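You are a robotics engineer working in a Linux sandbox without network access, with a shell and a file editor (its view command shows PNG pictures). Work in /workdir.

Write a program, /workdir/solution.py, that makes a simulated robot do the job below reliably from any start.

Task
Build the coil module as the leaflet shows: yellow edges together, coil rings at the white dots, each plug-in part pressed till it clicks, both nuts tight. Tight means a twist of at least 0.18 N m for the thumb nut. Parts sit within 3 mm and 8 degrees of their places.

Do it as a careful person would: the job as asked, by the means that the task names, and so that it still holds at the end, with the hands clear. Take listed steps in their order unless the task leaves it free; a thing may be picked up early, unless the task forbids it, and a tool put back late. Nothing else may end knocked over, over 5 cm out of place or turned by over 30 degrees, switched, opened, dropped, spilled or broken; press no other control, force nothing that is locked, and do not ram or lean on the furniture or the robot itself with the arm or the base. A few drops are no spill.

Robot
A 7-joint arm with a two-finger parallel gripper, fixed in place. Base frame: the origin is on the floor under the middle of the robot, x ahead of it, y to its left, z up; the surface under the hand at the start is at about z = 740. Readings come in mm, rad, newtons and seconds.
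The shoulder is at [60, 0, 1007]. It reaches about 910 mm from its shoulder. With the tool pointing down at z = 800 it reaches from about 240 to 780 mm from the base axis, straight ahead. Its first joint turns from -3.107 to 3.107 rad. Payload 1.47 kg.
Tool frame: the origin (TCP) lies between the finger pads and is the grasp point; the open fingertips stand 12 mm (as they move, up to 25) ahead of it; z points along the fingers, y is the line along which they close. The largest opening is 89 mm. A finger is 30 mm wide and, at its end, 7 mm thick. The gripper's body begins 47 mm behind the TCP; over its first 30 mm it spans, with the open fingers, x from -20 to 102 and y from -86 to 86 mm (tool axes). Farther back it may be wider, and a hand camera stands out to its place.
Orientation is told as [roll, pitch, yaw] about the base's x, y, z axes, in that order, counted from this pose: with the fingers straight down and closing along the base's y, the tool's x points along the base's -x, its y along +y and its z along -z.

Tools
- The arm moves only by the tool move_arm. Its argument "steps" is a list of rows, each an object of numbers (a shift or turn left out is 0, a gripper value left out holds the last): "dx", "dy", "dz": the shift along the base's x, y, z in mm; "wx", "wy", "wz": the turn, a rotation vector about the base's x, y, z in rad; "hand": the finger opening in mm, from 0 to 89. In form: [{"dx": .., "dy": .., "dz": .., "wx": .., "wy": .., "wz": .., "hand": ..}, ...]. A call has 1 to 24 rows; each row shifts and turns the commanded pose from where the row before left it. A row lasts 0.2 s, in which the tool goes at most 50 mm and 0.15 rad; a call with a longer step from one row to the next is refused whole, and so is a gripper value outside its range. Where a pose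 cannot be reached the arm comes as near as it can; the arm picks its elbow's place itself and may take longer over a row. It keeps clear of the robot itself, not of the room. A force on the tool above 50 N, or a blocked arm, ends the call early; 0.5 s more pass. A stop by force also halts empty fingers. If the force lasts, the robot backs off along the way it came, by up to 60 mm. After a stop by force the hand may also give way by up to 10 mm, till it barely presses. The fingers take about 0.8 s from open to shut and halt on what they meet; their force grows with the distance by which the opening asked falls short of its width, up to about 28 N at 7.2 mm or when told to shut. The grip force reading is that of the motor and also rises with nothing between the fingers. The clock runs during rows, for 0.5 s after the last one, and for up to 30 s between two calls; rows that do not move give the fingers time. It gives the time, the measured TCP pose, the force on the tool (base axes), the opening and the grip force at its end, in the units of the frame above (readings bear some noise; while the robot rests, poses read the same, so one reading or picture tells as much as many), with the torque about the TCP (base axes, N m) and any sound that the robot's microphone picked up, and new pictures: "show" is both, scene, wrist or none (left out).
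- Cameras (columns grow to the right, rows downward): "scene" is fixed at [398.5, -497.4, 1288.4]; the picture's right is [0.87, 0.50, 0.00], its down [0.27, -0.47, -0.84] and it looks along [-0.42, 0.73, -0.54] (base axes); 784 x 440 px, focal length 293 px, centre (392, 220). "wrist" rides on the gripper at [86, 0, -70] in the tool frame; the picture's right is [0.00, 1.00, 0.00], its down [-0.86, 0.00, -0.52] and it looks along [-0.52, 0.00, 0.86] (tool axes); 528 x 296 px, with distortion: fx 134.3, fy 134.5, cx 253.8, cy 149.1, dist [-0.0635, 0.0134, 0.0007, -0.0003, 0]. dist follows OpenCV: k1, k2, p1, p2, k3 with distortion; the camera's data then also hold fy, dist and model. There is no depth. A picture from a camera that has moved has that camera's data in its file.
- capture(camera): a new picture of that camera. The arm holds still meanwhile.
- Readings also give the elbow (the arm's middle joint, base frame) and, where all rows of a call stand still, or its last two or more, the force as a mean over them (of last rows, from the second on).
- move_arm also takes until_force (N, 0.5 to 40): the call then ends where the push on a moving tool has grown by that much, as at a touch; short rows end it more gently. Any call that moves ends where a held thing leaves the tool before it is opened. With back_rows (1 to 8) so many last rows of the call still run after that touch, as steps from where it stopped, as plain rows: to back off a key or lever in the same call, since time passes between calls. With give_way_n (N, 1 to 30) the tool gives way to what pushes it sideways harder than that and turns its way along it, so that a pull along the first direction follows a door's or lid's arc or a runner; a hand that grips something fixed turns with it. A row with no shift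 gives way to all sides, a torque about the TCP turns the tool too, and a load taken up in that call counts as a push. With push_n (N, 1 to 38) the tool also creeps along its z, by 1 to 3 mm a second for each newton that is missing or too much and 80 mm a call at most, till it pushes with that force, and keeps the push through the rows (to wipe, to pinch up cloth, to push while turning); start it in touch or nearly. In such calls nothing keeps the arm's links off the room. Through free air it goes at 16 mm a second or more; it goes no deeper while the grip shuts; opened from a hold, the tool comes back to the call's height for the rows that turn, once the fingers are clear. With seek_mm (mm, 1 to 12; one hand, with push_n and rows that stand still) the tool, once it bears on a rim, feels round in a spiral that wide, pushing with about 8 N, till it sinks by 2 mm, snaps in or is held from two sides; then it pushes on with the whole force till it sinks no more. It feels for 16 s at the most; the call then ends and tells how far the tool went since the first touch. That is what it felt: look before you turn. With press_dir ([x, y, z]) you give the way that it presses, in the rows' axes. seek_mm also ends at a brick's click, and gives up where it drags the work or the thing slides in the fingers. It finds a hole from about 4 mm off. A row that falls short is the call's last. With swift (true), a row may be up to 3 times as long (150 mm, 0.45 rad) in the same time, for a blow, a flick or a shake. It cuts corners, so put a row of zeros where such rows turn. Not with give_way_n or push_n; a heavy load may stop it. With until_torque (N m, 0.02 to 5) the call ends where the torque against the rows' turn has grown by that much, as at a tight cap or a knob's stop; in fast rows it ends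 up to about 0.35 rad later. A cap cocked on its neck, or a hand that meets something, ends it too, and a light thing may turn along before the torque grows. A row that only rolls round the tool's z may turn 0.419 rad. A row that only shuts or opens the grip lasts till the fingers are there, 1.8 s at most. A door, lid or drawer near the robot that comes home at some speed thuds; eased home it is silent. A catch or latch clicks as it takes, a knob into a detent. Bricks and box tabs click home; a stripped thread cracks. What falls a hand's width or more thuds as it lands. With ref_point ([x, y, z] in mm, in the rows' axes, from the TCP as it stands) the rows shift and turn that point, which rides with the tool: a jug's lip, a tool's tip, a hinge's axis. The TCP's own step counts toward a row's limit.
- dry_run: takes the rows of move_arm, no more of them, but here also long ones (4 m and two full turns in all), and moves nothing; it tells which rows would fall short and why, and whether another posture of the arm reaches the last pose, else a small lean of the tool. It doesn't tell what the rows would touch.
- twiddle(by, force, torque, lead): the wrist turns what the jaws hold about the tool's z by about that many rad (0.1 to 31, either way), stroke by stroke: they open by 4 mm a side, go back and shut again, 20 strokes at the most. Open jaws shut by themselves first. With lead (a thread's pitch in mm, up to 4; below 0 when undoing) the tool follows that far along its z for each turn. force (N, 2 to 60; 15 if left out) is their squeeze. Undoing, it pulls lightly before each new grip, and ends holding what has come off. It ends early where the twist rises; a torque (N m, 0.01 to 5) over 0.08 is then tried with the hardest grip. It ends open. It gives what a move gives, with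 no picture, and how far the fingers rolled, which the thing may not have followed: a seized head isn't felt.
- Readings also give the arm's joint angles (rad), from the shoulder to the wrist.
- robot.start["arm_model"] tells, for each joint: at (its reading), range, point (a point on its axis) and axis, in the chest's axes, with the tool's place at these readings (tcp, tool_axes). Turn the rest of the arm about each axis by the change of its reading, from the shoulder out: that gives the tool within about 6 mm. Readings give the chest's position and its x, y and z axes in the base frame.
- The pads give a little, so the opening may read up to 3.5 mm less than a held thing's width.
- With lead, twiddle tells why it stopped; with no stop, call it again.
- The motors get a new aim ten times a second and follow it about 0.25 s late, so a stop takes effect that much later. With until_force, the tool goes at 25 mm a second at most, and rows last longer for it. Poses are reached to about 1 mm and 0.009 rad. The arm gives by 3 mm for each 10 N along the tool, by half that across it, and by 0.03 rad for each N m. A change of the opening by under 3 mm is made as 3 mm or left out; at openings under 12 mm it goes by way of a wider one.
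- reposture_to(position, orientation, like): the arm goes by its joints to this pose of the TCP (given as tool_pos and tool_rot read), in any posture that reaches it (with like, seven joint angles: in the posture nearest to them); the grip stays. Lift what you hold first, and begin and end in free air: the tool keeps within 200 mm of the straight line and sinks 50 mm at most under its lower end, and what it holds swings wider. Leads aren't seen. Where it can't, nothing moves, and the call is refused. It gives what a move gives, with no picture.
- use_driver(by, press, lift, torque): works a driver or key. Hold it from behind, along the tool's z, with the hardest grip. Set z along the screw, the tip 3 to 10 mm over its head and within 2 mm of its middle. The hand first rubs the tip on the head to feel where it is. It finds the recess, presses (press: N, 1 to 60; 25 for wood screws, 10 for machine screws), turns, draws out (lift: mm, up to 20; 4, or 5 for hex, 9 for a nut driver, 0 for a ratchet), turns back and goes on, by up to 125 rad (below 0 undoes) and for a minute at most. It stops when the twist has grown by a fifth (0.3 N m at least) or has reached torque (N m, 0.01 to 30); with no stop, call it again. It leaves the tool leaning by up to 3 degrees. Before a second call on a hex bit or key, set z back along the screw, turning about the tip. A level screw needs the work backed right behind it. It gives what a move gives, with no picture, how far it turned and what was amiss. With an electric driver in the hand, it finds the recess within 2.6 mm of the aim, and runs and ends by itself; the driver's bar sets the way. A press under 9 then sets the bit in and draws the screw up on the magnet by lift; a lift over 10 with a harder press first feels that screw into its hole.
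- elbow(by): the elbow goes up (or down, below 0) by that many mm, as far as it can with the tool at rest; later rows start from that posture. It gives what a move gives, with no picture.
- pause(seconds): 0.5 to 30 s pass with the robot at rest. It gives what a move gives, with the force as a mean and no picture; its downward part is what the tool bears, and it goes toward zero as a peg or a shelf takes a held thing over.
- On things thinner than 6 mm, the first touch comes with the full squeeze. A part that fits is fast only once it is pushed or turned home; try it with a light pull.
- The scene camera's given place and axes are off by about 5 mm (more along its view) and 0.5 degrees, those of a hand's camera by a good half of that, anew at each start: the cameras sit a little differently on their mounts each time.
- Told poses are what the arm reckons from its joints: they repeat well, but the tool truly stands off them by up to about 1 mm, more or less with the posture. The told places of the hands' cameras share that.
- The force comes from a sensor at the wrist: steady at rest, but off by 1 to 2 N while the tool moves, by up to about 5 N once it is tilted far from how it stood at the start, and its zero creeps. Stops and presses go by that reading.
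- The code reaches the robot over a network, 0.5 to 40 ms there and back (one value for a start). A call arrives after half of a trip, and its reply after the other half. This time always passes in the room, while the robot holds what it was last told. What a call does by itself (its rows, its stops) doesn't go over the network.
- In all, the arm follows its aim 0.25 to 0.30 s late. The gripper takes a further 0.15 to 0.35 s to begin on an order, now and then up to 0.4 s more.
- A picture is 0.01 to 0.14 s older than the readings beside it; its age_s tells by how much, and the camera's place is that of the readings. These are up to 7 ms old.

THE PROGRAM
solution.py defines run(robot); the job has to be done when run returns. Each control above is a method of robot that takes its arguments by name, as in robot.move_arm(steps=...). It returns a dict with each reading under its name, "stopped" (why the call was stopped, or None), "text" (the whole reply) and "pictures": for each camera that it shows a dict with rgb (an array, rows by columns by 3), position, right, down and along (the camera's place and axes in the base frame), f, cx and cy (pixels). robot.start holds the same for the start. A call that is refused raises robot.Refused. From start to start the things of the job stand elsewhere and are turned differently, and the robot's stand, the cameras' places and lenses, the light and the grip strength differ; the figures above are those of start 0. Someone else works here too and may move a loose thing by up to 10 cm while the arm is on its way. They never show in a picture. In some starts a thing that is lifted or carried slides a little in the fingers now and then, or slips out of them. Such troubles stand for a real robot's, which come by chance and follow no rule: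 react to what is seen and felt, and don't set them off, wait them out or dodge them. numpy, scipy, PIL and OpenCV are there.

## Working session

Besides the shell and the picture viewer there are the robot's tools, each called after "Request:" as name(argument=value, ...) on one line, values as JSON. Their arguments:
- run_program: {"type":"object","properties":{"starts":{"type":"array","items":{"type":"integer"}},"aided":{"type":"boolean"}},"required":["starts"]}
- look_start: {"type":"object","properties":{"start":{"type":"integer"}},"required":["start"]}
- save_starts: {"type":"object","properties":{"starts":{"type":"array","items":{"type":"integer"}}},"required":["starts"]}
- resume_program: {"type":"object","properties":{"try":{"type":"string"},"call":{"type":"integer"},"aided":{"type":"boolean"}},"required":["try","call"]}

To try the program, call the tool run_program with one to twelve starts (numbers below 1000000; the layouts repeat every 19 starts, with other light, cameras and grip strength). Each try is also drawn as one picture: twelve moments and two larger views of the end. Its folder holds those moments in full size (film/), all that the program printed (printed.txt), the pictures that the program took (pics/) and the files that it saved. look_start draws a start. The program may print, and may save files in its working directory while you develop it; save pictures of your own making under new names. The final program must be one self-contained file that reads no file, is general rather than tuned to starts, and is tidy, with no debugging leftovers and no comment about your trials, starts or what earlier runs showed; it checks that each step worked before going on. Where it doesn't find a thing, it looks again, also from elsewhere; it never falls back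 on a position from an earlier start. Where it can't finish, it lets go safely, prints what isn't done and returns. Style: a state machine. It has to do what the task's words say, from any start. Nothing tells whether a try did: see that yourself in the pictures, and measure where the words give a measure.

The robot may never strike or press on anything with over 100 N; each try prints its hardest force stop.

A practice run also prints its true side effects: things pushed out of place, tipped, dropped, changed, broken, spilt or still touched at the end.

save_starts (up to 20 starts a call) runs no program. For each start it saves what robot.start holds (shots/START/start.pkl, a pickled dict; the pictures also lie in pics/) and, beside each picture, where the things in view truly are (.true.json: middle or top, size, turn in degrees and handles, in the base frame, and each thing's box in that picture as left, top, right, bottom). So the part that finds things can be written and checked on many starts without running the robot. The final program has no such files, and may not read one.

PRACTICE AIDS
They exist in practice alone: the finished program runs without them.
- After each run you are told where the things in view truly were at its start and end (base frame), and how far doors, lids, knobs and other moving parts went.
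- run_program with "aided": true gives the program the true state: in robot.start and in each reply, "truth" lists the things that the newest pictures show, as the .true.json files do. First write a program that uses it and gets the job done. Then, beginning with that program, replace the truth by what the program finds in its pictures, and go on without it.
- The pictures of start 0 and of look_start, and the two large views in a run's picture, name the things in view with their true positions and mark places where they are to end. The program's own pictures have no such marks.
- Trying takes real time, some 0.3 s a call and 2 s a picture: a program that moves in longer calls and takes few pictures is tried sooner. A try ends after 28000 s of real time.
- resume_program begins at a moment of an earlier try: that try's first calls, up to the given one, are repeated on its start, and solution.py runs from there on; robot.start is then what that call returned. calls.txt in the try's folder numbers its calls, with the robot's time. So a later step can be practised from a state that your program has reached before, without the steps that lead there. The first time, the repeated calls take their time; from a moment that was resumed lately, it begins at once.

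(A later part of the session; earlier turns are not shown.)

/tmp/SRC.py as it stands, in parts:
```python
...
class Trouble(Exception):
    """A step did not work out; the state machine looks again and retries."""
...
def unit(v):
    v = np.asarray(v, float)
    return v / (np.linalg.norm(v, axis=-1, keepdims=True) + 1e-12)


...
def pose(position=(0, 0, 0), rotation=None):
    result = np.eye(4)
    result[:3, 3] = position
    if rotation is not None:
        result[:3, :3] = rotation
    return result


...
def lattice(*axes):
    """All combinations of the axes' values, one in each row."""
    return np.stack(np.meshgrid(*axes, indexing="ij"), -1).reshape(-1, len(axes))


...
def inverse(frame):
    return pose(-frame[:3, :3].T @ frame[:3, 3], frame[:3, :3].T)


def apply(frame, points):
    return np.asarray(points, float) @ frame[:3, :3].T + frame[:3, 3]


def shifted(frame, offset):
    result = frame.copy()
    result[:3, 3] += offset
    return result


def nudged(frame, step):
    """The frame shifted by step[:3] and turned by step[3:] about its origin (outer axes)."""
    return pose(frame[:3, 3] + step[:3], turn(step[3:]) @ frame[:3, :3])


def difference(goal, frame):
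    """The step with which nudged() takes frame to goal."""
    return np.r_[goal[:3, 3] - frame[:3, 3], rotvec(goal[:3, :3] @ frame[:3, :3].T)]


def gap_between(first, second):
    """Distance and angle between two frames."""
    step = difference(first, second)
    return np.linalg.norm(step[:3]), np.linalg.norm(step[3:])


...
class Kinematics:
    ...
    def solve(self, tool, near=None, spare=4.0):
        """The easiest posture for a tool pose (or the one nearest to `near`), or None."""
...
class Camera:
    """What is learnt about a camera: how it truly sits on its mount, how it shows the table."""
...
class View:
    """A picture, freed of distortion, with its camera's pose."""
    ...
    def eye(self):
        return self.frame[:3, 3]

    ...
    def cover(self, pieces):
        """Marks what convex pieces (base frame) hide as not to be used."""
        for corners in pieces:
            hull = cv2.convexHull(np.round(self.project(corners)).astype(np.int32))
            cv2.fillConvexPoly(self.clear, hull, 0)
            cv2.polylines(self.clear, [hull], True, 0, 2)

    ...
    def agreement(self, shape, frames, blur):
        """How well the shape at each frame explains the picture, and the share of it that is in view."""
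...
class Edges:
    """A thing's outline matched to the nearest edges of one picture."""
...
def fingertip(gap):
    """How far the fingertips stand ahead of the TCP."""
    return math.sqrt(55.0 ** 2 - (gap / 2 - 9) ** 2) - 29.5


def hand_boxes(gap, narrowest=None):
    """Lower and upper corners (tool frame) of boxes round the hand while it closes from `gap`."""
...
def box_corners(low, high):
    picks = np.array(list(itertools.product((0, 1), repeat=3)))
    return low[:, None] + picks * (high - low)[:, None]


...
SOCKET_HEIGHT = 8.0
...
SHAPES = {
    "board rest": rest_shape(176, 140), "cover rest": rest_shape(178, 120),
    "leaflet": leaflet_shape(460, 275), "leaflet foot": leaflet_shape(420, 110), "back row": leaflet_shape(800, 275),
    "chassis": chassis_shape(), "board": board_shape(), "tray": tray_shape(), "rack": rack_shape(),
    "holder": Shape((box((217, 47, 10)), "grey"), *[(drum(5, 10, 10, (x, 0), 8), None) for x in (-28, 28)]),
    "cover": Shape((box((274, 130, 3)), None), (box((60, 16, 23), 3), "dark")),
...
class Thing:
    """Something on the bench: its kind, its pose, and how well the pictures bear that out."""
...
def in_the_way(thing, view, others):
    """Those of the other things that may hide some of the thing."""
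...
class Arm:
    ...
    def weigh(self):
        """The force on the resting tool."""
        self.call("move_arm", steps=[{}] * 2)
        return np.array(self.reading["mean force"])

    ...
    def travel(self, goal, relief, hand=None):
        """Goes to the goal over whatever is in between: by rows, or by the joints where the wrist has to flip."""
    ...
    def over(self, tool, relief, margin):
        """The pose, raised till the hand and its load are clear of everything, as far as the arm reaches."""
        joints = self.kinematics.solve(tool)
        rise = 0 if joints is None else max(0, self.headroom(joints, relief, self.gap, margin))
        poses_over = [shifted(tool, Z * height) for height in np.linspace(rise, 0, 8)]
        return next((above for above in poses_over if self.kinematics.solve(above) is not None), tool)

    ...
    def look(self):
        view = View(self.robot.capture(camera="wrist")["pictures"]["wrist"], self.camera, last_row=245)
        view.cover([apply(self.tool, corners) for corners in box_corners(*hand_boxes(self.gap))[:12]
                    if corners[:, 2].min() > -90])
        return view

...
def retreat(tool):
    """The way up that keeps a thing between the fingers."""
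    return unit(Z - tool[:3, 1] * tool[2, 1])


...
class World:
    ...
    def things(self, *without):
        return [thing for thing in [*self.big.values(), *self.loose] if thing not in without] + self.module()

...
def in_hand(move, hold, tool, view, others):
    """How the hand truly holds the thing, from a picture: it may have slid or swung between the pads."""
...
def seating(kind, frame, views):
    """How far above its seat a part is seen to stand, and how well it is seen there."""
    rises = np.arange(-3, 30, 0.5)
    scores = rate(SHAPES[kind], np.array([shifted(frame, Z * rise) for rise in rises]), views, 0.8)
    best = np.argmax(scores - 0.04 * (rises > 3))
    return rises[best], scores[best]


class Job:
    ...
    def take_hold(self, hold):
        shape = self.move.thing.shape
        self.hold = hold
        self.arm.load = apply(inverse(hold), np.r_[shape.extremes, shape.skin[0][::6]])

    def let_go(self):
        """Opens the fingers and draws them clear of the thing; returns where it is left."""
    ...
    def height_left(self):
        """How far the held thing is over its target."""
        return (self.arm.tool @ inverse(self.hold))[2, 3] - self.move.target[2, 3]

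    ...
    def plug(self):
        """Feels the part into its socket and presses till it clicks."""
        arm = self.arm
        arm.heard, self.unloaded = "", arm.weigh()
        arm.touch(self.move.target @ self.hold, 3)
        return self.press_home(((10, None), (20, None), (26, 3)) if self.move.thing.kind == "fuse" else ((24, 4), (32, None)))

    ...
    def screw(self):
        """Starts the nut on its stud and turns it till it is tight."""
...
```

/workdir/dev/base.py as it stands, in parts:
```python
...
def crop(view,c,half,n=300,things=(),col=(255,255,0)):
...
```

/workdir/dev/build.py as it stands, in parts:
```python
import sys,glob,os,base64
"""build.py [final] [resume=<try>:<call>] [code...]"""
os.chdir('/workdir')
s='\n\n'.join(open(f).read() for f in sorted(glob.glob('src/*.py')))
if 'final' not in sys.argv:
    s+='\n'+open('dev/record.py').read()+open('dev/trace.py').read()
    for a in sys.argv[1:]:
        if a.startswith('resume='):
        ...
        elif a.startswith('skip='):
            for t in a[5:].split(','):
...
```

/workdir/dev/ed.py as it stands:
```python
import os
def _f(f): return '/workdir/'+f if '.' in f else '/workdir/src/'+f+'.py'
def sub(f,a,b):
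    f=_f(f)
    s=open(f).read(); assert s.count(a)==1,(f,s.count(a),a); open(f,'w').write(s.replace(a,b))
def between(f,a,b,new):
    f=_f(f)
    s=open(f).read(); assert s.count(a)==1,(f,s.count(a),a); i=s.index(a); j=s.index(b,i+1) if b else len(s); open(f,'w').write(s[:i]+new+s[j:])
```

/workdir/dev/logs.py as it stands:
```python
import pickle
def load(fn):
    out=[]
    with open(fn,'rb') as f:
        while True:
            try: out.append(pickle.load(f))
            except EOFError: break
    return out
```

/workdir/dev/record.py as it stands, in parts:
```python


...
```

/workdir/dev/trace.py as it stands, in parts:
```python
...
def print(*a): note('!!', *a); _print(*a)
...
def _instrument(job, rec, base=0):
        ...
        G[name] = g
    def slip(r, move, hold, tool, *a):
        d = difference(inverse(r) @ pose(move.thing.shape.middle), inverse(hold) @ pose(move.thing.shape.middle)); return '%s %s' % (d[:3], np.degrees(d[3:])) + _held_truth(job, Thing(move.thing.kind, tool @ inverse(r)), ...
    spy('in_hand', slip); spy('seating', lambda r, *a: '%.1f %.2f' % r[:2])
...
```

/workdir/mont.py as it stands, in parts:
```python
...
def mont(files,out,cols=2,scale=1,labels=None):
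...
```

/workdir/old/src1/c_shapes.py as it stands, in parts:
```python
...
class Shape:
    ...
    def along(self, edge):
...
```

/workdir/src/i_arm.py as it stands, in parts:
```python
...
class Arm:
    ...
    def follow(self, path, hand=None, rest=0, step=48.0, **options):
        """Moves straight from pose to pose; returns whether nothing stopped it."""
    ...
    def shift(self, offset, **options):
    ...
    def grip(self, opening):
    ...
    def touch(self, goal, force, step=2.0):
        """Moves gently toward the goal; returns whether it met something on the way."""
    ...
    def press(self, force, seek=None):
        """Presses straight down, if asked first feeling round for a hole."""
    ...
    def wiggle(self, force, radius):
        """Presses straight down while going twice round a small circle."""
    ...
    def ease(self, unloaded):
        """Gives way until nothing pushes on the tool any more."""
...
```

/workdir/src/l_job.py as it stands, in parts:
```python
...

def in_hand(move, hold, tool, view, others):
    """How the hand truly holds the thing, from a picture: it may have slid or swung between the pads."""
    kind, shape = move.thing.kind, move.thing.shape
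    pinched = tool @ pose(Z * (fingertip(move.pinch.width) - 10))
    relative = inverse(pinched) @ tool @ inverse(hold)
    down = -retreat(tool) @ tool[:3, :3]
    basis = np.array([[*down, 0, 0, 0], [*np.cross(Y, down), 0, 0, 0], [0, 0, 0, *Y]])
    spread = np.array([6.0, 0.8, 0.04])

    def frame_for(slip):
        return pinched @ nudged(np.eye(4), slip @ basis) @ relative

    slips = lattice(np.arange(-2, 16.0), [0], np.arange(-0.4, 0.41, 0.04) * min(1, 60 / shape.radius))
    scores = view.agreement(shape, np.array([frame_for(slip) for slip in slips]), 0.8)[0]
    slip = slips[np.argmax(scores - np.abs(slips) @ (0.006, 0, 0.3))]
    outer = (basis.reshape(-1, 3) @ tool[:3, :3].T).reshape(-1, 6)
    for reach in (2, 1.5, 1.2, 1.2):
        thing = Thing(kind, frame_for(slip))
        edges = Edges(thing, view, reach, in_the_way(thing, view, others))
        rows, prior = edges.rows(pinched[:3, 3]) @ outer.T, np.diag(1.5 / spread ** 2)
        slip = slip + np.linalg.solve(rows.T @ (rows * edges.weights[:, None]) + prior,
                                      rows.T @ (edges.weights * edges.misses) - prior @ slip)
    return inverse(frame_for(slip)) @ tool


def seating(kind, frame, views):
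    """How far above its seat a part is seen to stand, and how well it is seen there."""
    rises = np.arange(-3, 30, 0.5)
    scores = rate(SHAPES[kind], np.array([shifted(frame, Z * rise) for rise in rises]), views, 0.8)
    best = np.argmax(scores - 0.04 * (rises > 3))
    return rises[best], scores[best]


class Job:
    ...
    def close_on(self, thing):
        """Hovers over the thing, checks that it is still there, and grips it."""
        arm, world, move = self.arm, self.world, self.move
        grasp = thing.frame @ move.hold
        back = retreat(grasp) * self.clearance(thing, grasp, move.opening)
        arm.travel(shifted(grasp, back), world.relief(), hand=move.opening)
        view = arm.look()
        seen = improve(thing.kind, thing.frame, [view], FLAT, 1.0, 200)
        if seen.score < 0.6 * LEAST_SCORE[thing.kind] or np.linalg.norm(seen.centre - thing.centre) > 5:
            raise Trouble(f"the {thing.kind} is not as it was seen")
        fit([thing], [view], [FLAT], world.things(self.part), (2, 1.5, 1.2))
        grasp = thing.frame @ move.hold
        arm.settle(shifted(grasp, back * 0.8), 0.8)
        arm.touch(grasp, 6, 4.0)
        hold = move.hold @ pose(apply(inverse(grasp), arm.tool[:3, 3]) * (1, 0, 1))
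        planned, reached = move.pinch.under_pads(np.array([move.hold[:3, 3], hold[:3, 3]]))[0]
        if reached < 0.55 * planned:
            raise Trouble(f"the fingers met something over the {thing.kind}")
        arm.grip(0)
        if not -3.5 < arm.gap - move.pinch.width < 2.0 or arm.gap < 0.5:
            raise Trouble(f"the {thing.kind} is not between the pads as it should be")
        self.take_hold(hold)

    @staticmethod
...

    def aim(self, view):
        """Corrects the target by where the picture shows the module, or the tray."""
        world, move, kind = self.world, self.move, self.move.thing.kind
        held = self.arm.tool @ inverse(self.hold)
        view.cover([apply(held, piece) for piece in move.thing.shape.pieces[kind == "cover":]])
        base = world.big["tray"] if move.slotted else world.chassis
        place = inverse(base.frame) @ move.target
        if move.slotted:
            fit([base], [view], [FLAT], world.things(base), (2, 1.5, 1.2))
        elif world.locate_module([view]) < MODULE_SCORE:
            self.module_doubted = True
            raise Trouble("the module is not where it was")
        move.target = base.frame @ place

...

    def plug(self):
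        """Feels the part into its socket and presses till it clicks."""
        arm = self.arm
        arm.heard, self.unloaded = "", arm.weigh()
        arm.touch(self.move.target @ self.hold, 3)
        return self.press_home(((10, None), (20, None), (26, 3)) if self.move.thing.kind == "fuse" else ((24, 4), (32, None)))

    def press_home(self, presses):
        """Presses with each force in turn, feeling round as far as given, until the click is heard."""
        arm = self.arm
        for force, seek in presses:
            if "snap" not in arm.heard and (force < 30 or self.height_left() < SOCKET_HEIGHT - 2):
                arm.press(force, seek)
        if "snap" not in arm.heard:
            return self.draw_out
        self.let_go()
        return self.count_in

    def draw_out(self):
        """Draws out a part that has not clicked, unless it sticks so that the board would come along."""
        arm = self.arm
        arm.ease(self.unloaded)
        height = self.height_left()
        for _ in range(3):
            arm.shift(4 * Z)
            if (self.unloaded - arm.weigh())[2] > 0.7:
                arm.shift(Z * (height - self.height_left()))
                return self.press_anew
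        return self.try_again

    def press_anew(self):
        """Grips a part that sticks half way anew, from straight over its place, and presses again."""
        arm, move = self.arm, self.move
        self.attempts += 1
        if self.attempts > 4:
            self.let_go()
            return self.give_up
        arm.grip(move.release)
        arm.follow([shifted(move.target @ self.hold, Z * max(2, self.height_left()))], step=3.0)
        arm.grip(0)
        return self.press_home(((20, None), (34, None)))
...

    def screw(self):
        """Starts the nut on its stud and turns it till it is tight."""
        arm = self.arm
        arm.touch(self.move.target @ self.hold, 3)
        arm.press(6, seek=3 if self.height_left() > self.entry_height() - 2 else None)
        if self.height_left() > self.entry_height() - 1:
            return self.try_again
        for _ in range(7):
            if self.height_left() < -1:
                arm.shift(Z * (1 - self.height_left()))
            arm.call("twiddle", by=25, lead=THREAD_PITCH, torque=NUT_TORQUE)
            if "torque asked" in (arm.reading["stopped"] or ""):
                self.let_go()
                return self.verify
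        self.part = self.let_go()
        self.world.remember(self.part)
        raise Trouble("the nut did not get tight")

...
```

```bash
cd /workdir; grep "^\[" runs/028_start48/trace.txt | awk 'NR%5==1' | head -12; tail -1 runs/028_start48/trace.txt; for r in runs/02[467]_*; do grep -o "fingers rolled: [0-9.]*\|seating" $r/trace.txt | sed 's/fingers rolled: //' | awk '/seating/{if(s>0)printf "%.0f ",s; s=0; next}{s+=$1}'; echo $r; done
```

```text
[0 t=0 r=0] survey
[76 t=139 r=326] pick
[97 t=173 r=397] look_under
[124 t=234 r=493] carry
[137 t=251 r=539] inspect
[170 t=314 r=662] verify
[180 t=330 r=691] pick
END 501 MB 103 s cpu 3
38 38 runs/024_start19
38 38 runs/024_start25
runs/024_start28
runs/024_start29
38 37 runs/026_start21
38 38 runs/026_start22
38 38 runs/026_start23
38 38 runs/026_start47
runs/027_start24
38 39 runs/027_start30
38 38 runs/027_start31
23 23 runs/027_start48
```

```bash
cd /workdir/dev; export OMP_NUM_THREADS=1; cat > ihlib.py <<'EOF'
from base import *
D=[d for f in sorted(glob.glob('dev/ih_*.pkl')) for d in pickle.load(open(f,'rb'))]
def view_of(d,second=False):
    cam=Camera();cam.mount=d['mount'];cam.table=d['table']
    tool=d['tool2' if second else 'tool']
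    v=View(d['pic2' if second else 'pic'],cam,245)
    v.cover([apply(tool,c) for c in box_corners(*hand_boxes(d['gap']))[:12] if c[:,2].min()>-90])
    return v
class M: pass
def move_of(d):
    m=M();m.thing=Thing(d['kind'],np.eye(4));m.pinch=M();m.pinch.width=d['width'];return m
def slip_of(d,res):
    s=SHAPES[d['kind']];x=difference(inverse(res)@pose(s.middle),inverse(d['hold'])@pose(s.middle));return np.array([x[0],x[2],np.degrees(x[4])])
EOF
cat > x.py <<'EOF'
from ihlib import *
ims=[];lab=[]
for i,d in enumerate(D):
    if d['kind']=='coil' and d['final'] and d['width']>5 and d['attempts']==0:
        a=d['after'][0] if d['after'] else None
        left=a and (a[1]@inverse(d['res']))[2,3]-a[2][2,3]; left0=a and (a[1]@inverse(d['hold']))[2,3]-a[2][2,3]
        side=np.sign(d['hold'][0,1])
        print(i,d['run'],d['call'],side,slip_of(d,d['res']),'touch at %.1f (unslipped %.1f)'%(left,left0) if a else '',[x[3] for x in d['after'] if x[3]], 'h %.0f'%((d['tool']@inverse(d['hold']))[2,3]-d['target'][2,3]))
EOF
python x.py
```

```text
7 026_start21 300 1.0 [0.53 3.18 1.26] touch at 8.6 (unslipped 11.8) ['snap'] h 29
8 026_start21 331 1.0 [ 0.08 -1.19 -0.32] touch at 8.3 (unslipped 7.2) ['snap'] h 107
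10 026_start21 379 1.0 [ 0.29 -0.56  0.21] touch at 8.8 (unslipped 8.3) ['snap'] h 107
12 026_start21 436 1.0 [ 0.53 -0.91  0.87] touch at 9.0 (unslipped 8.1) ['snap'] h 81
40 026_start22 397 1.0 [-0.05 -0.29  0.1 ] touch at 8.6 (unslipped 8.3) ['snap'] h 107
66 026_start23 268 1.0 [-0.01  0.52 -0.16] touch at 8.9 (unslipped 9.4) ['snap'] h 106
70 026_start23 384 1.0 [-0.35 -0.25 -0.7 ] touch at 8.1 (unslipped 7.9) ['snap'] h 107
73 026_start23 468 1.0 [2.37 4.37 4.8 ] touch at 4.2 (unslipped 8.9) [] h 81
108 026_start47 509 1.0 [-0.66  0.77 -1.48] touch at 7.0 (unslipped 7.8) ['snap'] h 107
110 026_start47 563 1.0 [-0.25  0.59 -0.07] touch at 7.2 (unslipped 7.8) ['snap'] h 107
112 026_start47 623 1.0 [-0.43  0.69 -0.57] touch at 7.5 (unslipped 8.2) ['snap'] h 82
142 027_start24 416 1.0 [-0.45  4.1  -1.11] touch at 8.9 (unslipped 13.0) ['snap'] h 107
144 027_start24 472 1.0 [3.09 7.2  7.38] touch at 1.5 (unslipped 9.3) [] h 81
152 027_start30 255 1.0 [0.64 0.66 0.47] touch at 8.8 (unslipped 9.6) ['snap'] h 107
160 027_start30 486 1.0 [-0.08  0.01 -0.14] touch at 8.3 (unslipped 8.3) ['snap'] h 82
195 027_start31 556 1.0 [2.8  3.64 6.86] touch at 5.1 (unslipped 9.3) [] h 81
228 027_start48 392 1.0 [-0.05 -0.76  0.23] touch at 8.6 (unslipped 7.8) ['snap'] h 107
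230 027_start48 450 1.0 [ 0.38 -0.76  0.69] touch at 8.6 (unslipped 7.9) ['snap'] h 81
```

```bash
cd /workdir/dev; export OMP_NUM_THREADS=1; cat > x.py <<'EOF'
from ihlib import *
ims=[];lab=[]
for i in (73,144,195,160):
    d=D[i];v=view_of(d)
    for h in (None,d['hold'],d['res']):
        t=Thing('coil',d['tool']@inverse(d['hold'] if h is None else h))
        ims.append(crop(v,apply(d['tool']@inverse(d['hold']),(0,0,22)),42,330,[] if h is None else [t]));lab.append(i)
mont(ims,'v/a.png',3,1,lab)
EOF
python x.py
```

```text
(no output)
```

View /workdir/v/a.png

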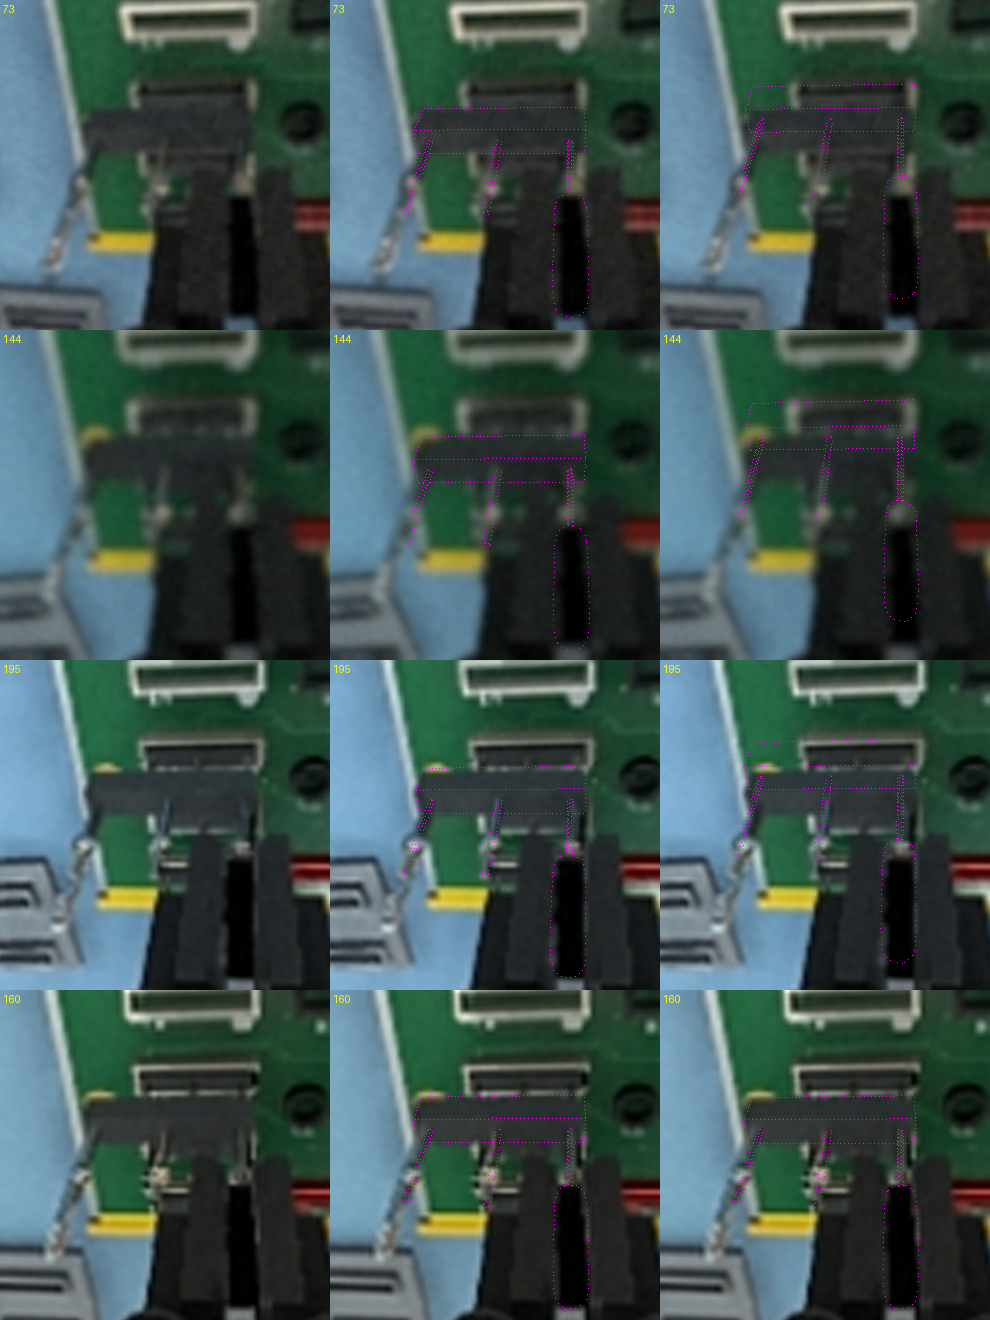

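```bash
cd /workdir/dev; export OMP_NUM_THREADS=1; cat > x.py <<'EOF'
from base import *
for run,a,b in (('027_start24',541,568),('027_start31',625,652)):
  L=load('runs/%s/log.pkl'%run)
  for i in range(a,b):
    n,k,r=L[i]
    if n=='move_arm' and ('mean force' in r or i>b-7): print(i,np.array(r['tool_pos']),np.array(r.get('mean force',r['contact_force'])),np.array(r['moment']),r['finger_gap'])
EOF
python x.py
```

```text
542 [405.5 480.8 833.2] [-1.22 -1.39 13.64] [-0.3   0.19 -0.02] 6.8
544 [408.2 481.9 822.4] [-1.47 -1.26  7.82] [-0.03 -0.04 -0.01] 6.4
545 [412.1 485.5 817.1] [-0.78 -1.24 11.95] [-0.29  0.12 -0.01] 6.4
546 [412.5 486.1 816.4] [ 1.73  1.14 14.57] [-0.22  0.09 -0.01] 6.4
548 [412.7 486.2 816.1] [ 1.88  1.67 13.12] [-0.23  0.08 -0.01] 6.4
550 [413.  486.4 815. ] [ 1.29  1.24 12.84] [-0.24  0.07 -0.02] 6.4
552 [413.3 486.9 814.1] [ 1.29  1.11 12.  ] [-0.23  0.04  0.  ] 6.4
554 [413.6 487.3 813.6] [ 1.49  1.46 11.36] [-0.26  0.06  0.  ] 6.4
556 [414.1 487.6 813. ] [ 1.54  1.35 11.12] [-0.25  0.1   0.01] 6.4
558 [414.6 488.  812.2] [ 1.11  0.97 11.86] [-0.25  0.08  0.01] 6.4
560 [414.7 488.4 811.1] [ 1.47  1.4  11.47] [-0.25  0.06  0.01] 6.4
562 [414.2 487.7 810.5] [1.8 2.  5.7] [-0.15  0.01  0.  ] 6.4
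563 [414.2 487.7 810.4] [1.82 1.98 5.82] [-0.19  0.01  0.  ] 6.4
564 [414.2 487.7 810.4] [1.7 1.8 5.9] [-0.17  0.    0.  ] 6.4
565 [414.1 487.6 810.3] [-0.17  0.81  0.07] [-0.13 -0.03 -0.01] 18.8
566 [402.6 477.1 813.6] [-0.3  0.7 -0.3] [-0.1  -0.04 -0.02] 18.8
567 [402.6 476.9 813.6] [-0.17  0.67 -0.4 ] [-0.08  0.   -0.02] 0.0
626 [435.8 488.6 832.5] [-0.42  0.4  -0.41] [-0.08 -0.04  0.03] 6.5
628 [437.3 485.2 815.7] [0.48 0.46 7.3 ] [-0.14 -0.03 -0.04] 6.5
629 [441.6 489.6 809.4] [ 2.05  2.3  15.43] [-0.17 -0.03  0.03] 6.5
630 [441.6 489.6 809.2] [ 4.63  5.11 16.74] [-0.14 -0.05  0.03] 6.5
632 [441.2 488.8 809.3] [ 5.35  5.56 10.79] [-0.03 -0.14 -0.07] 6.5
634 [441.3 488.8 809.3] [5.18 6.02 7.04] [ 0.   -0.2  -0.05] 6.5
636 [441.5 489.  809.1] [3.45 3.95 4.13] [ 0.03 -0.15 -0.04] 6.5
638 [441.4 489.  809.1] [3.6  4.12 3.01] [ 0.03 -0.2  -0.02] 6.5
640 [441.5 489.1 809.1] [3.29 3.07 2.1 ] [ 0.04 -0.15 -0.01] 6.5
642 [441.5 489.1 809.1] [2.44 3.45 1.06] [ 0.04 -0.18 -0.04] 6.5
644 [441.7 489.2 808.9] [1.87 1.97 1.83] [ 0.03 -0.12 -0.03] 6.5
646 [441.3 489.4 812. ] [ 2.4  3.2 -1.3] [ 0.01 -0.22 -0.02] 6.5
647 [441.3 489.4 812. ] [ 2.37  3.04 -1.23] [ 0.02 -0.21  0.  ] 6.5
648 [441.5 489.2 809.8] [ 2.4  3.3 -0.1] [-0.03 -0.12 -0.01] 6.5
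649 [440.2 488.9 808.6] [ 0.35  1.34 -0.3 ] [-0.07 -0.11  0.03] 18.7
650 [435.5 489.5 820.6] [-0.5  0.6 -0.4] [-0.09 -0.07  0.01] 18.7
651 [436.1 488.2 820.6] [-0.47  0.55 -0.34] [-0.08 -0.06  0.01] 0.0
```

```bash
cd /workdir; cp -r src old/src_027; cd dev; cat > e.py <<'EOF'
from ed import *
between('l_job','def in_hand(','def seating(','''def in_hand(move, hold, shots, others):
    """How the hand truly holds the thing, which may have slid or swung between the pads; by pairs of tool pose and view."""
    kind, shape, attitude = move.thing.kind, move.thing.shape, shots[0][0]
    pinched = pose(Z * (fingertip(move.pinch.width) - 10))
    down = -retreat(attitude) @ attitude[:3, :3]
    basis = np.array([[*down, 0, 0, 0], [*np.cross(Y, down), 0, 0, 0], [0, 0, 0, *Y]])
    outer = (basis.reshape(-1, 3) @ attitude[:3, :3].T).reshape(-1, 6)
    prior = np.diag(1.5 / np.array([6.0, 0.8, 0.04]) ** 2)

    def held(slip):
        return nudged(pinched, slip @ basis) @ inverse(hold @ pinched)

    slips = lattice(np.arange(-8, 16.0), [0], np.arange(-0.4, 0.41, 0.04) * min(1, 60 / shape.radius))
    frames = np.array([held(slip) for slip in slips])
    scores = sum(view.agreement(shape, tool @ frames, 0.8)[0] for tool, view in shots)
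    slip = slips[np.argmax(scores - np.abs(slips) @ (0.006, 0, 0.3))]
    for reach in (2, 1.5, 1.2, 1.2):
        firmness, pull = prior, -prior @ slip
        for tool, view in shots:
            thing = Thing(kind, tool @ held(slip))
            edges = Edges(thing, view, reach, in_the_way(thing, view, others))
            rows = edges.rows((tool @ pinched)[:3, 3]) @ outer.T
            firmness, pull = firmness + rows.T @ (rows * edges.weights[:, None]), pull + rows.T @ (edges.weights * edges.misses)
        slip = slip + np.linalg.solve(firmness, pull)
    return inverse(held(slip))


''')
sub('l_job','''        view = arm.look()
        self.take_hold(in_hand(move, self.hold, arm.tool, view, self.world.things()))
''','''        view = self.check_hold(relief)
        self.unloaded = arm.weigh()
''')
sub('l_job','''    def aim(self, view):''','''    def check_hold(self, relief):
        """Sees how the thing sits in the hand, in doubt also against other backgrounds; returns the view from here."""
        arm, here = self.arm, self.arm.tool
        shots = [(here, arm.look())]
        hold = in_hand(self.move, self.hold, shots, self.world.things())
        if self.attempts or (np.array(gap_between(inverse(hold), inverse(self.hold))) > (5, 0.04)).any():
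            for aside in (50, -50):
                tool = arm.over(shifted(here, aside * unit(here[:3, 1] * (1, 1, 0)) + 15 * Z), relief, 15)
                if arm.kinematics.solve(tool) is not None:
                    arm.travel(tool, relief)
                    shots.append((arm.tool, arm.look()))
            arm.travel(here, relief)
            hold = in_hand(self.move, self.hold, shots, self.world.things())
        self.take_hold(hold)
        return shots[0][1]

    def aim(self, view):''')
EOF
python e.py; export OMP_NUM_THREADS=1; cat > x.py <<'EOF'
from ihlib import *
n=0;trig=0
for i,d in enumerate(D):
    if d['attempts']: continue
    O=[Thing(*t) for t in d['others']]
    r=in_hand(move_of(d),d['hold'],[(d['tool'],view_of(d))],O)
    g=gap_between(inverse(r),inverse(d['hold']));n+=1
    t=g[0]>5 or g[1]>0.04;trig+=t
    ch=np.abs(slip_of(d,r)-slip_of(d,d['res'])).max()>0.5
    if t or ch:
        a=d['after'][0] if d['after'] else None
        print(i,d['run'][4:],d['kind'],d['width'],'FIT' if d['final'] else 'stop',slip_of(d,d['res']),slip_of(d,r) if ch else '', '%.1f'%((a[1]@inverse(r))[2,3]-a[2][2,3]) if a else '')
print(n,trig)
for a,b in ((73,70),(144,142),(73,66)):
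    d,e=D[a],D[b]
    print(a,b,slip_of(d,in_hand(move_of(d),d['hold'],[(d['tool'],view_of(d)),(e['tool']@inverse(e['res'])@d['hold'],view_of(e))],[])))
EOF
python x.py
```

```text
5 start21 coil 2.0 FIT [-0.02 -2.38  0.24] [-0.16 -5.18  0.17] 13.2
32 start22 coil 2.0 FIT [ 0.37  5.   -1.62]  3.3
44 start22 capacitor 18.0 stop [-0.85  0.56  3.92]  0.1
48 start22 relay 29.0 stop [-0.4   5.15 -0.82]  -0.7
54 start22 fuse 29.0 stop [1.04 0.25 3.47]  11.2
73 start23 coil 6.7 FIT [2.37 4.37 4.8 ] [-0.   -3.15  0.22] 12.0
87 start23 fuse 29.0 stop [ 0.01 -0.71  2.61]  0.5
108 start47 coil 6.7 FIT [-0.66  0.77 -1.48] [-0.26 -1.16 -0.32] 8.9
112 start47 coil 6.7 FIT [-0.43  0.69 -0.57] [-0.34  0.18 -0.36] 8.0
128 start47 cover 60.0 FIT [-0.63  1.05 -3.54]  3.8
135 start24 coil 2.0 FIT [ 0.17  3.06 -0.64] [-0.07 -1.94 -0.28] 9.4
138 start24 coil 2.0 FIT [ 0.23  4.05 -0.88] [ 0.08  2.05 -0.4 ] 6.8
144 start24 coil 6.7 FIT [3.09 7.2  7.38]  1.5
149 start30 coil 2.0 FIT [0.08 5.06 0.29]  3.1
159 start30 coil 6.7 stop [-3.71 -0.55 -3.64] [-2.49 -0.65 -2.64] -0.7
160 start30 coil 6.7 FIT [-0.08  0.01 -0.14] [ 0.38 -1.65  0.91] 9.9
194 start31 coil 6.7 stop [-0.79  0.03  0.02] [ 0.72 -0.52 -0.64] 0.7
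195 start31 coil 6.7 FIT [2.8  3.64 6.86] [-0.16 -1.13 -0.76] 10.5
205 start31 relay 34.0 stop [-4.11  3.63 -0.13]  -5.8
221 start48 coil 2.0 FIT [ 0.54  4.06 -3.36]  4.9
235 start48 relay 34.0 stop [ 0.1  -1.01  3.82]  1.5
243 13
73 70 [ 0.53 -3.01  1.59]
144 142 [-0.32  0.86 -0.32]
73 66 [-0.13  0.01  0.23]
```

```bash
cd /workdir/dev; cat > e.py <<'EOF'
from ed import *
sub('l_job','np.arange(-8, 16.0)','np.arange(-2 if len(shots) == 1 else -8, 16.0)')
between('l_job','''    def plug(self):''','''    def screw(self):''','''    def plug(self):
        """Feels the part into its socket and presses till it clicks."""
        self.arm.heard = ""
        self.arm.touch(self.move.target @ self.hold, 3)
        return self.press_home(((10, None), (20, None), (26, 3)) if self.move.thing.kind == "fuse" else ((24, 4), (32, None)))

    def press_home(self, presses):
        """Presses with each force in turn, feeling round as far as given, until the click is heard."""
        arm = self.arm
        for force, seek in presses:
            if "snap" not in arm.heard and (force < 30 or self.is_in_socket()):
                arm.press(force, seek)
        if "snap" not in arm.heard:
            return self.draw_out
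        self.let_go()
        return self.count_in

    def is_in_socket(self):
        miss = (self.arm.tool @ inverse(self.hold) - self.move.target)[:3, 3]
        return np.hypot(*miss[:2]) < 5 and -4 < miss[2] < SOCKET_HEIGHT - 2

    def draw_out(self):
        """Draws out a part that has not clicked, unless it sticks so that the board would come along."""
        arm = self.arm
        arm.ease(self.unloaded)
        height = self.height_left()
        for _ in range(3 if self.is_in_socket() else 0):
            arm.shift(4 * Z)
            if (self.unloaded - arm.weigh())[2] > 1.2:
                arm.shift(Z * (height - self.height_left()))
                return self.press_anew
        return self.try_again

    def press_anew(self):
        """Grips a part that sticks half way anew, from straight over its place, and presses again."""
        arm, move = self.arm, self.move
        self.attempts += 1
        if self.attempts > 4:
            self.let_go()
            return self.give_up
        arm.grip(move.release)
        arm.follow([shifted(move.target @ self.hold, Z * max(2, self.height_left()))], step=3.0)
        self.pinch()
        return self.press_home(((20, None), (34, None)))

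    def thread(self):
        """Lowers the board, a sleeve or the cover over the studs, feeling round wherever it catches."""
        arm, seeks = self.arm, 0
        for _ in range(8):
            before = self.height_left()
            arm.touch(shifted(self.move.target @ self.hold, -6 * Z), 5, 4.0)
            if self.move.thing.kind == "cover" and self.height_left() < 10:
                self.work_down()
            if self.height_left() < 3.5:
                self.let_go()
                return self.verify
            if self.height_left() > before - 2:
                seeks += 1
                if seeks > 3:
                    break
                arm.press(8, seek=4 if self.height_left() > 8 else 2)
        return self.try_again

    def work_down(self):
        """Works the cover past the step that the studs have just over the sleeves, letting the studs centre the hand."""
        for count, radius in enumerate((1.8, 3.0) * 4):
            self.arm.wiggle(5, radius)
            if count >= 3 and self.height_left() < 2.2:
                break
            self.arm.shift((self.arm.weigh() - self.unloaded) * (0.3, 0.3, 0))
        self.arm.ease(self.unloaded)

''')
sub('l_job','''        arm.grip(0)
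        if not -3.5 < arm.gap - move.pinch.width < 2.0 or arm.gap < 0.5:
            raise Trouble(f"the {thing.kind} is not between the pads as it should be")
        self.take_hold(hold)
''','''        self.pinch()
        self.take_hold(hold)

    def pinch(self):
        """Shuts the fingers and checks by their opening what is between them."""
        self.arm.grip(0)
        if not -3.5 < self.arm.gap - self.move.pinch.width < 2.0 or self.arm.gap < 0.5:
            raise Trouble(f"the {self.move.thing.kind} is not between the pads as it should be")
''')
sub('dev/trace.py','''    def slip(r, move, hold, tool, *a):
''','''    def slip(r, move, hold, shots, *a):
        tool = shots[0][0]
''')
sub('dev/trace.py',"return '%s %s' % (d[:3], np.degrees(d[3:])) + _held","return 'by %d %s %s' % (len(shots), d[:3], np.degrees(d[3:])) + _held")
EOF
python e.py; cd ..; grep -n "def ease" -A9 src/i_arm.py
```

```text
83:    def ease(self, unloaded):
84-        """Gives way until nothing pushes on the tool any more."""
85-        for _ in range(8):
86-            load = self.weigh() - unloaded
87-            if np.linalg.norm(load) < 2:
88-                return
89-            self.shift(load * (0.15, 0.15, 0.3))
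90-
91-    def settle(self, goal, tolerance=0.4):
92-        """Creeps up to a pose until it is met closely."""
```

```bash
cd /workdir/dev; cat > e.py <<'EOF'
from ed import *
sub('l_job','''            if count >= 3 and self.height_left() < 2.2:
                break
            self.arm.shift((self.arm.weigh() - self.unloaded) * (0.3, 0.3, 0))
        self.arm.ease(self.unloaded)
''','''            if count >= 3 and self.height_left() < 2.2:
                return
            self.arm.shift((self.arm.weigh() - self.unloaded) * (0.3, 0.3, 0))
''')
EOF
python e.py; cd ..; python dev/build.py final; python -m pyflakes solution.py 2>&1 | head; python dev/build.py "LIMIT=30"
```

```text
python3.13: No module named pyflakes
```

Request:
run_program(starts=[43,50,32,33])

```text
start 43: the program ran to its end; ended at 2494 s after 1355 calls; force stops 0; side effects: none; picture: runs/029_start43/film.png
truly, at the start (base frame, mm): module chassis middle [405.0, 399.0, 796.0], turned -48.0 degrees; circuit board middle [156.0, 733.0, 776.0], turned -47.0 degrees; spacer sleeve middle [226.0, 318.0, 788.0], turned -45.0 degrees; spacer sleeve middle [354.0, 191.0, 788.0], turned -45.0 degrees; guard cover middle [723.0, 144.0, 772.0], turned 90.0 degrees; plug-in coil middle [-27.0, 500.0, 747.0], turned 164.0 degrees; plug-in coil middle [34.0, 448.0, 752.0], turned 105.0 degrees; plug-in coil middle [90.0, 469.0, 783.0], turned -43.0 degrees; plug-in coil middle [135.0, 426.0, 783.0], turned -43.0 degrees; plug-in coil middle [-15.0, 640.0, 752.0], turned -12.0 degrees; plug-in coil middle [146.0, 562.0, 751.0], turned 81.0 degrees; plug-in coil middle [123.0, 504.0, 783.0], turned -43.0 degrees; plug-in coil middle [200.0, 538.0, 750.0], turned 172.0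 degrees; capacitor middle [418.0, 202.0, 749.0], turned -9.0 degrees; capacitor middle [350.0, 275.0, 749.0], turned 45.0 degrees; relay middle [569.0, -52.0, 746.0], turned 174.0 degrees
truly, at the end (base frame, mm): module chassis middle [405.0, 399.0, 796.0], turned -48.0 degrees; circuit board middle [406.0, 398.0, 776.0], turned -48.0 degrees; spacer sleeve middle [226.0, 318.0, 788.0], turned -45.0 degrees; spacer sleeve middle [354.0, 191.0, 788.0], turned -45.0 degrees; guard cover middle [723.0, 144.0, 772.0], turned 90.0 degrees; plug-in coil middle [341.0, 447.0, 795.0], turned -47.0 degrees; plug-in coil middle [366.0, 470.0, 795.0], turned -48.0 degrees; plug-in coil middle [422.0, 305.0, 795.0], turned -48.0 degrees; plug-in coil middle [473.0, 351.0, 795.0], turned -48.0 degrees; plug-in coil middle [315.0, 424.0, 795.0], turned -48.0 degrees; plug-in coil middle [391.0, 492.0, 795.0], turned -48.0 degrees; plug-in coil middle [447.0, 328.0, 795.0], turned -49.0 degrees; plug-in coil middle [498.0, 374.0, 795.0], turned -48.0 degrees; capacitor middle [385.0, 424.0, 782.0], turned -56.0 degrees; capacitor middle [429.0, 375.0, 782.0], turned -66.0 degrees; relay middle [427.0, 452.0, 779.0], turned -47.0 degrees
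carry: the arm does not get to a pose
pick: the fingers met something over the coil
pick: the fuse is not between the pads as it should be

start 50: the program ran to its end; ended at 2610 s after 1259 calls; force stops 0; side effects: none; picture: runs/029_start50/film.png
truly, at the start (base frame, mm): module chassis middle [441.0, 411.0, 796.0], turned -47.0 degrees; circuit board middle [238.0, 767.0, 776.0], turned -30.0 degrees; spacer sleeve middle [270.0, 387.0, 788.0], turned -51.0 degrees; spacer sleeve middle [383.0, 247.0, 788.0], turned -51.0 degrees; guard cover middle [756.0, 147.0, 771.0], turned 118.0 degrees; plug-in coil middle [22.0, 664.0, 747.0], turned 103.0 degrees; plug-in coil middle [44.0, 596.0, 754.0], turned 136.0 degrees; plug-in coil middle [82.0, 431.0, 747.0], turned 132.0 degrees; plug-in coil middle [176.0, 413.0, 747.0], turned 120.0 degrees; plug-in coil middle [63.0, 702.0, 747.0], turned -64.0 degrees; plug-in coil middle [160.0, 642.0, 751.0], turned 133.0 degrees; plug-in coil middle [206.0, 577.0, 773.0], turned 125.0 degrees; plug-in coil middle [260.0, 556.0, 747.0], turned -169.0 degrees; capacitor middle [553.0, 488.0, 749.0], turned 62.0 degrees; capacitor middle [574.0, 99.0, 759.0], turned 65.0 degrees; relay middle [405.0, 132.0, 746.0], turned 34.0 degrees
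truly, at the end (base frame, mm): module chassis middle [441.0, 411.0, 796.0], turned -46.0 degrees; circuit board middle [442.0, 411.0, 776.0], turned -46.0 degrees; spacer sleeve middle [356.0, 501.0, 799.0], turned -98.0 degrees; spacer sleeve middle [527.0, 322.0, 799.0], turned -115.0 degrees; guard cover middle [441.0, 411.0, 850.0], turned 134.0 degrees; plug-in coil middle [535.0, 389.0, 795.0], turned -47.0 degrees; plug-in coil middle [486.0, 342.0, 795.0], turned -46.0 degrees; plug-in coil middle [376.0, 458.0, 795.0], turned -46.0 degrees; plug-in coil middle [400.0, 481.0, 795.0], turned -46.0 degrees; plug-in coil middle [350.0, 435.0, 795.0], turned -46.0 degrees; plug-in coil middle [510.0, 366.0, 795.0], turned -46.0 degrees; plug-in coil middle [460.0, 317.0, 795.0], turned -46.0 degrees; plug-in coil middle [424.0, 504.0, 795.0], turned -47.0 degrees; capacitor middle [466.0, 389.0, 782.0], turned -34.0 degrees; capacitor middle [421.0, 436.0, 782.0], turned -48.0 degrees; relay middle [462.0, 466.0, 779.0], turned -46.0 degrees
carry: the way was blocked: stopped in row 6: the held thing left the tool; the commanded pose is now the measured one
the coil is not where it was
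carry: the way was blocked: stopped in row 10: the held thing left the tool; the commanded pose is now the measured one
The coil module is built.

start 32: the program ran to its end; ended at 2253 s after 1060 calls; force stops 0; side effects: none; picture: runs/029_start32/film.png
truly, at the start (base frame, mm): module chassis middle [474.0, 509.0, 796.0], turned -44.0 degrees; circuit board middle [255.0, 731.0, 776.0], turned -41.0 degrees; spacer sleeve middle [282.0, 427.0, 788.0], turned -29.0 degrees; spacer sleeve middle [440.0, 341.0, 788.0], turned -29.0 degrees; guard cover middle [784.0, 301.0, 771.0], turned 125.0 degrees; plug-in coil middle [46.0, 553.0, 751.0], turned -43.0 degrees; plug-in coil middle [102.0, 566.0, 783.0], turned -40.0 degrees; plug-in coil middle [76.0, 493.0, 742.0], turned -83.0 degrees; plug-in coil middle [151.0, 455.0, 747.0], turned 141.0 degrees; plug-in coil middle [71.0, 692.0, 747.0], turned 22.0 degrees; plug-in coil middle [152.0, 615.0, 757.0], turned 10.0 degrees; plug-in coil middle [181.0, 563.0, 783.0], turned -40.0 degrees; plug-in coil middle [251.0, 568.0, 747.0], turned 43.0 degrees; capacitor middle [581.0, 251.0, 749.0], turned 93.0 degrees; capacitor middle [425.0, 241.0, 749.0], turned 140.0 degrees; relay middle [348.0, 244.0, 746.0], turned 7.0 degrees
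truly, at the end (base frame, mm): module chassis middle [474.0, 509.0, 796.0], turned -44.0 degrees; circuit board middle [475.0, 509.0, 776.0], turned -44.0 degrees; spacer sleeve middle [564.0, 424.0, 799.0], turned 54.0 degrees; spacer sleeve middle [385.0, 595.0, 799.0], turned -62.0 degrees; guard cover middle [475.0, 510.0, 850.0], turned 136.0 degrees; plug-in coil middle [406.0, 553.0, 795.0], turned -44.0 degrees; plug-in coil middle [521.0, 442.0, 795.0], turned -44.0 degrees; plug-in coil middle [453.0, 602.0, 795.0], turned -43.0 degrees; plug-in coil middle [430.0, 578.0, 795.0], turned -44.0 degrees; plug-in coil middle [545.0, 467.0, 795.0], turned -44.0 degrees; plug-in coil middle [383.0, 529.0, 795.0], turned -44.0 degrees; plug-in coil middle [497.0, 418.0, 795.0], turned -44.0 degrees; plug-in coil middle [568.0, 491.0, 795.0], turned -45.0 degrees; capacitor middle [500.0, 488.0, 781.0], turned -31.0 degrees; capacitor middle [452.0, 533.0, 782.0], turned -5.0 degrees; relay middle [530.0, 528.0, 779.0], turned -44.0 degrees
pick: the coil is not as it was seen
The coil module is built.

start 33: the program ran to its end; ended at 2374 s after 1100 calls; force stops 0; side effects: none; picture: runs/029_start33/film.png
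truly, at the start (base frame, mm): module chassis middle [477.0, 385.0, 796.0], turned -45.0 degrees; circuit board middle [291.0, 687.0, 773.0], turned 24.0 degrees; spacer sleeve middle [340.0, 303.0, 788.0], turned -43.0 degrees; spacer sleeve middle [471.0, 179.0, 788.0], turned -43.0 degrees; guard cover middle [853.0, 145.0, 771.0], turned 133.0 degrees; plug-in coil middle [35.0, 490.0, 747.0], turned -105.0 degrees; plug-in coil middle [93.0, 454.0, 751.0], turned -58.0 degrees; plug-in coil middle [143.0, 404.0, 747.0], turned -134.0 degrees; plug-in coil middle [183.0, 331.0, 747.0], turned 141.0 degrees; plug-in coil middle [116.0, 566.0, 783.0], turned -45.0 degrees; plug-in coil middle [160.0, 522.0, 783.0], turned -45.0 degrees; plug-in coil middle [204.0, 478.0, 783.0], turned -45.0 degrees; plug-in coil middle [277.0, 399.0, 754.0], turned -135.0 degrees; capacitor middle [642.0, 381.0, 749.0], turned -17.0 degrees; capacitor middle [570.0, 176.0, 749.0], turned -81.0 degrees; relay middle [752.0, -28.0, 746.0], turned -25.0 degrees
truly, at the end (base frame, mm): module chassis middle [477.0, 385.0, 796.0], turned -45.0 degrees; circuit board middle [477.0, 384.0, 776.0], turned -45.0 degrees; spacer sleeve middle [565.0, 297.0, 799.0], turned 27.0 degrees; spacer sleeve middle [389.0, 472.0, 799.0], turned -50.0 degrees; guard cover middle [477.0, 383.0, 850.0], turned 135.0 degrees; plug-in coil middle [457.0, 477.0, 795.0], turned -45.0 degrees; plug-in coil middle [523.0, 316.0, 795.0], turned -45.0 degrees; plug-in coil middle [571.0, 364.0, 795.0], turned -45.0 degrees; plug-in coil middle [409.0, 429.0, 795.0], turned -44.0 degrees; plug-in coil middle [498.0, 292.0, 795.0], turned -45.0 degrees; plug-in coil middle [385.0, 405.0, 795.0], turned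 -45.0 degrees; plug-in coil middle [433.0, 453.0, 795.0], turned -45.0 degrees; plug-in coil middle [547.0, 341.0, 795.0], turned -45.0 degrees; capacitor middle [455.0, 409.0, 781.0], turned -33.0 degrees; capacitor middle [502.0, 362.0, 781.0], turned -32.0 degrees; relay middle [495.0, 439.0, 779.0], turned 136.0 degrees
pick: the coil is not as it was seen
The coil module is built.
```

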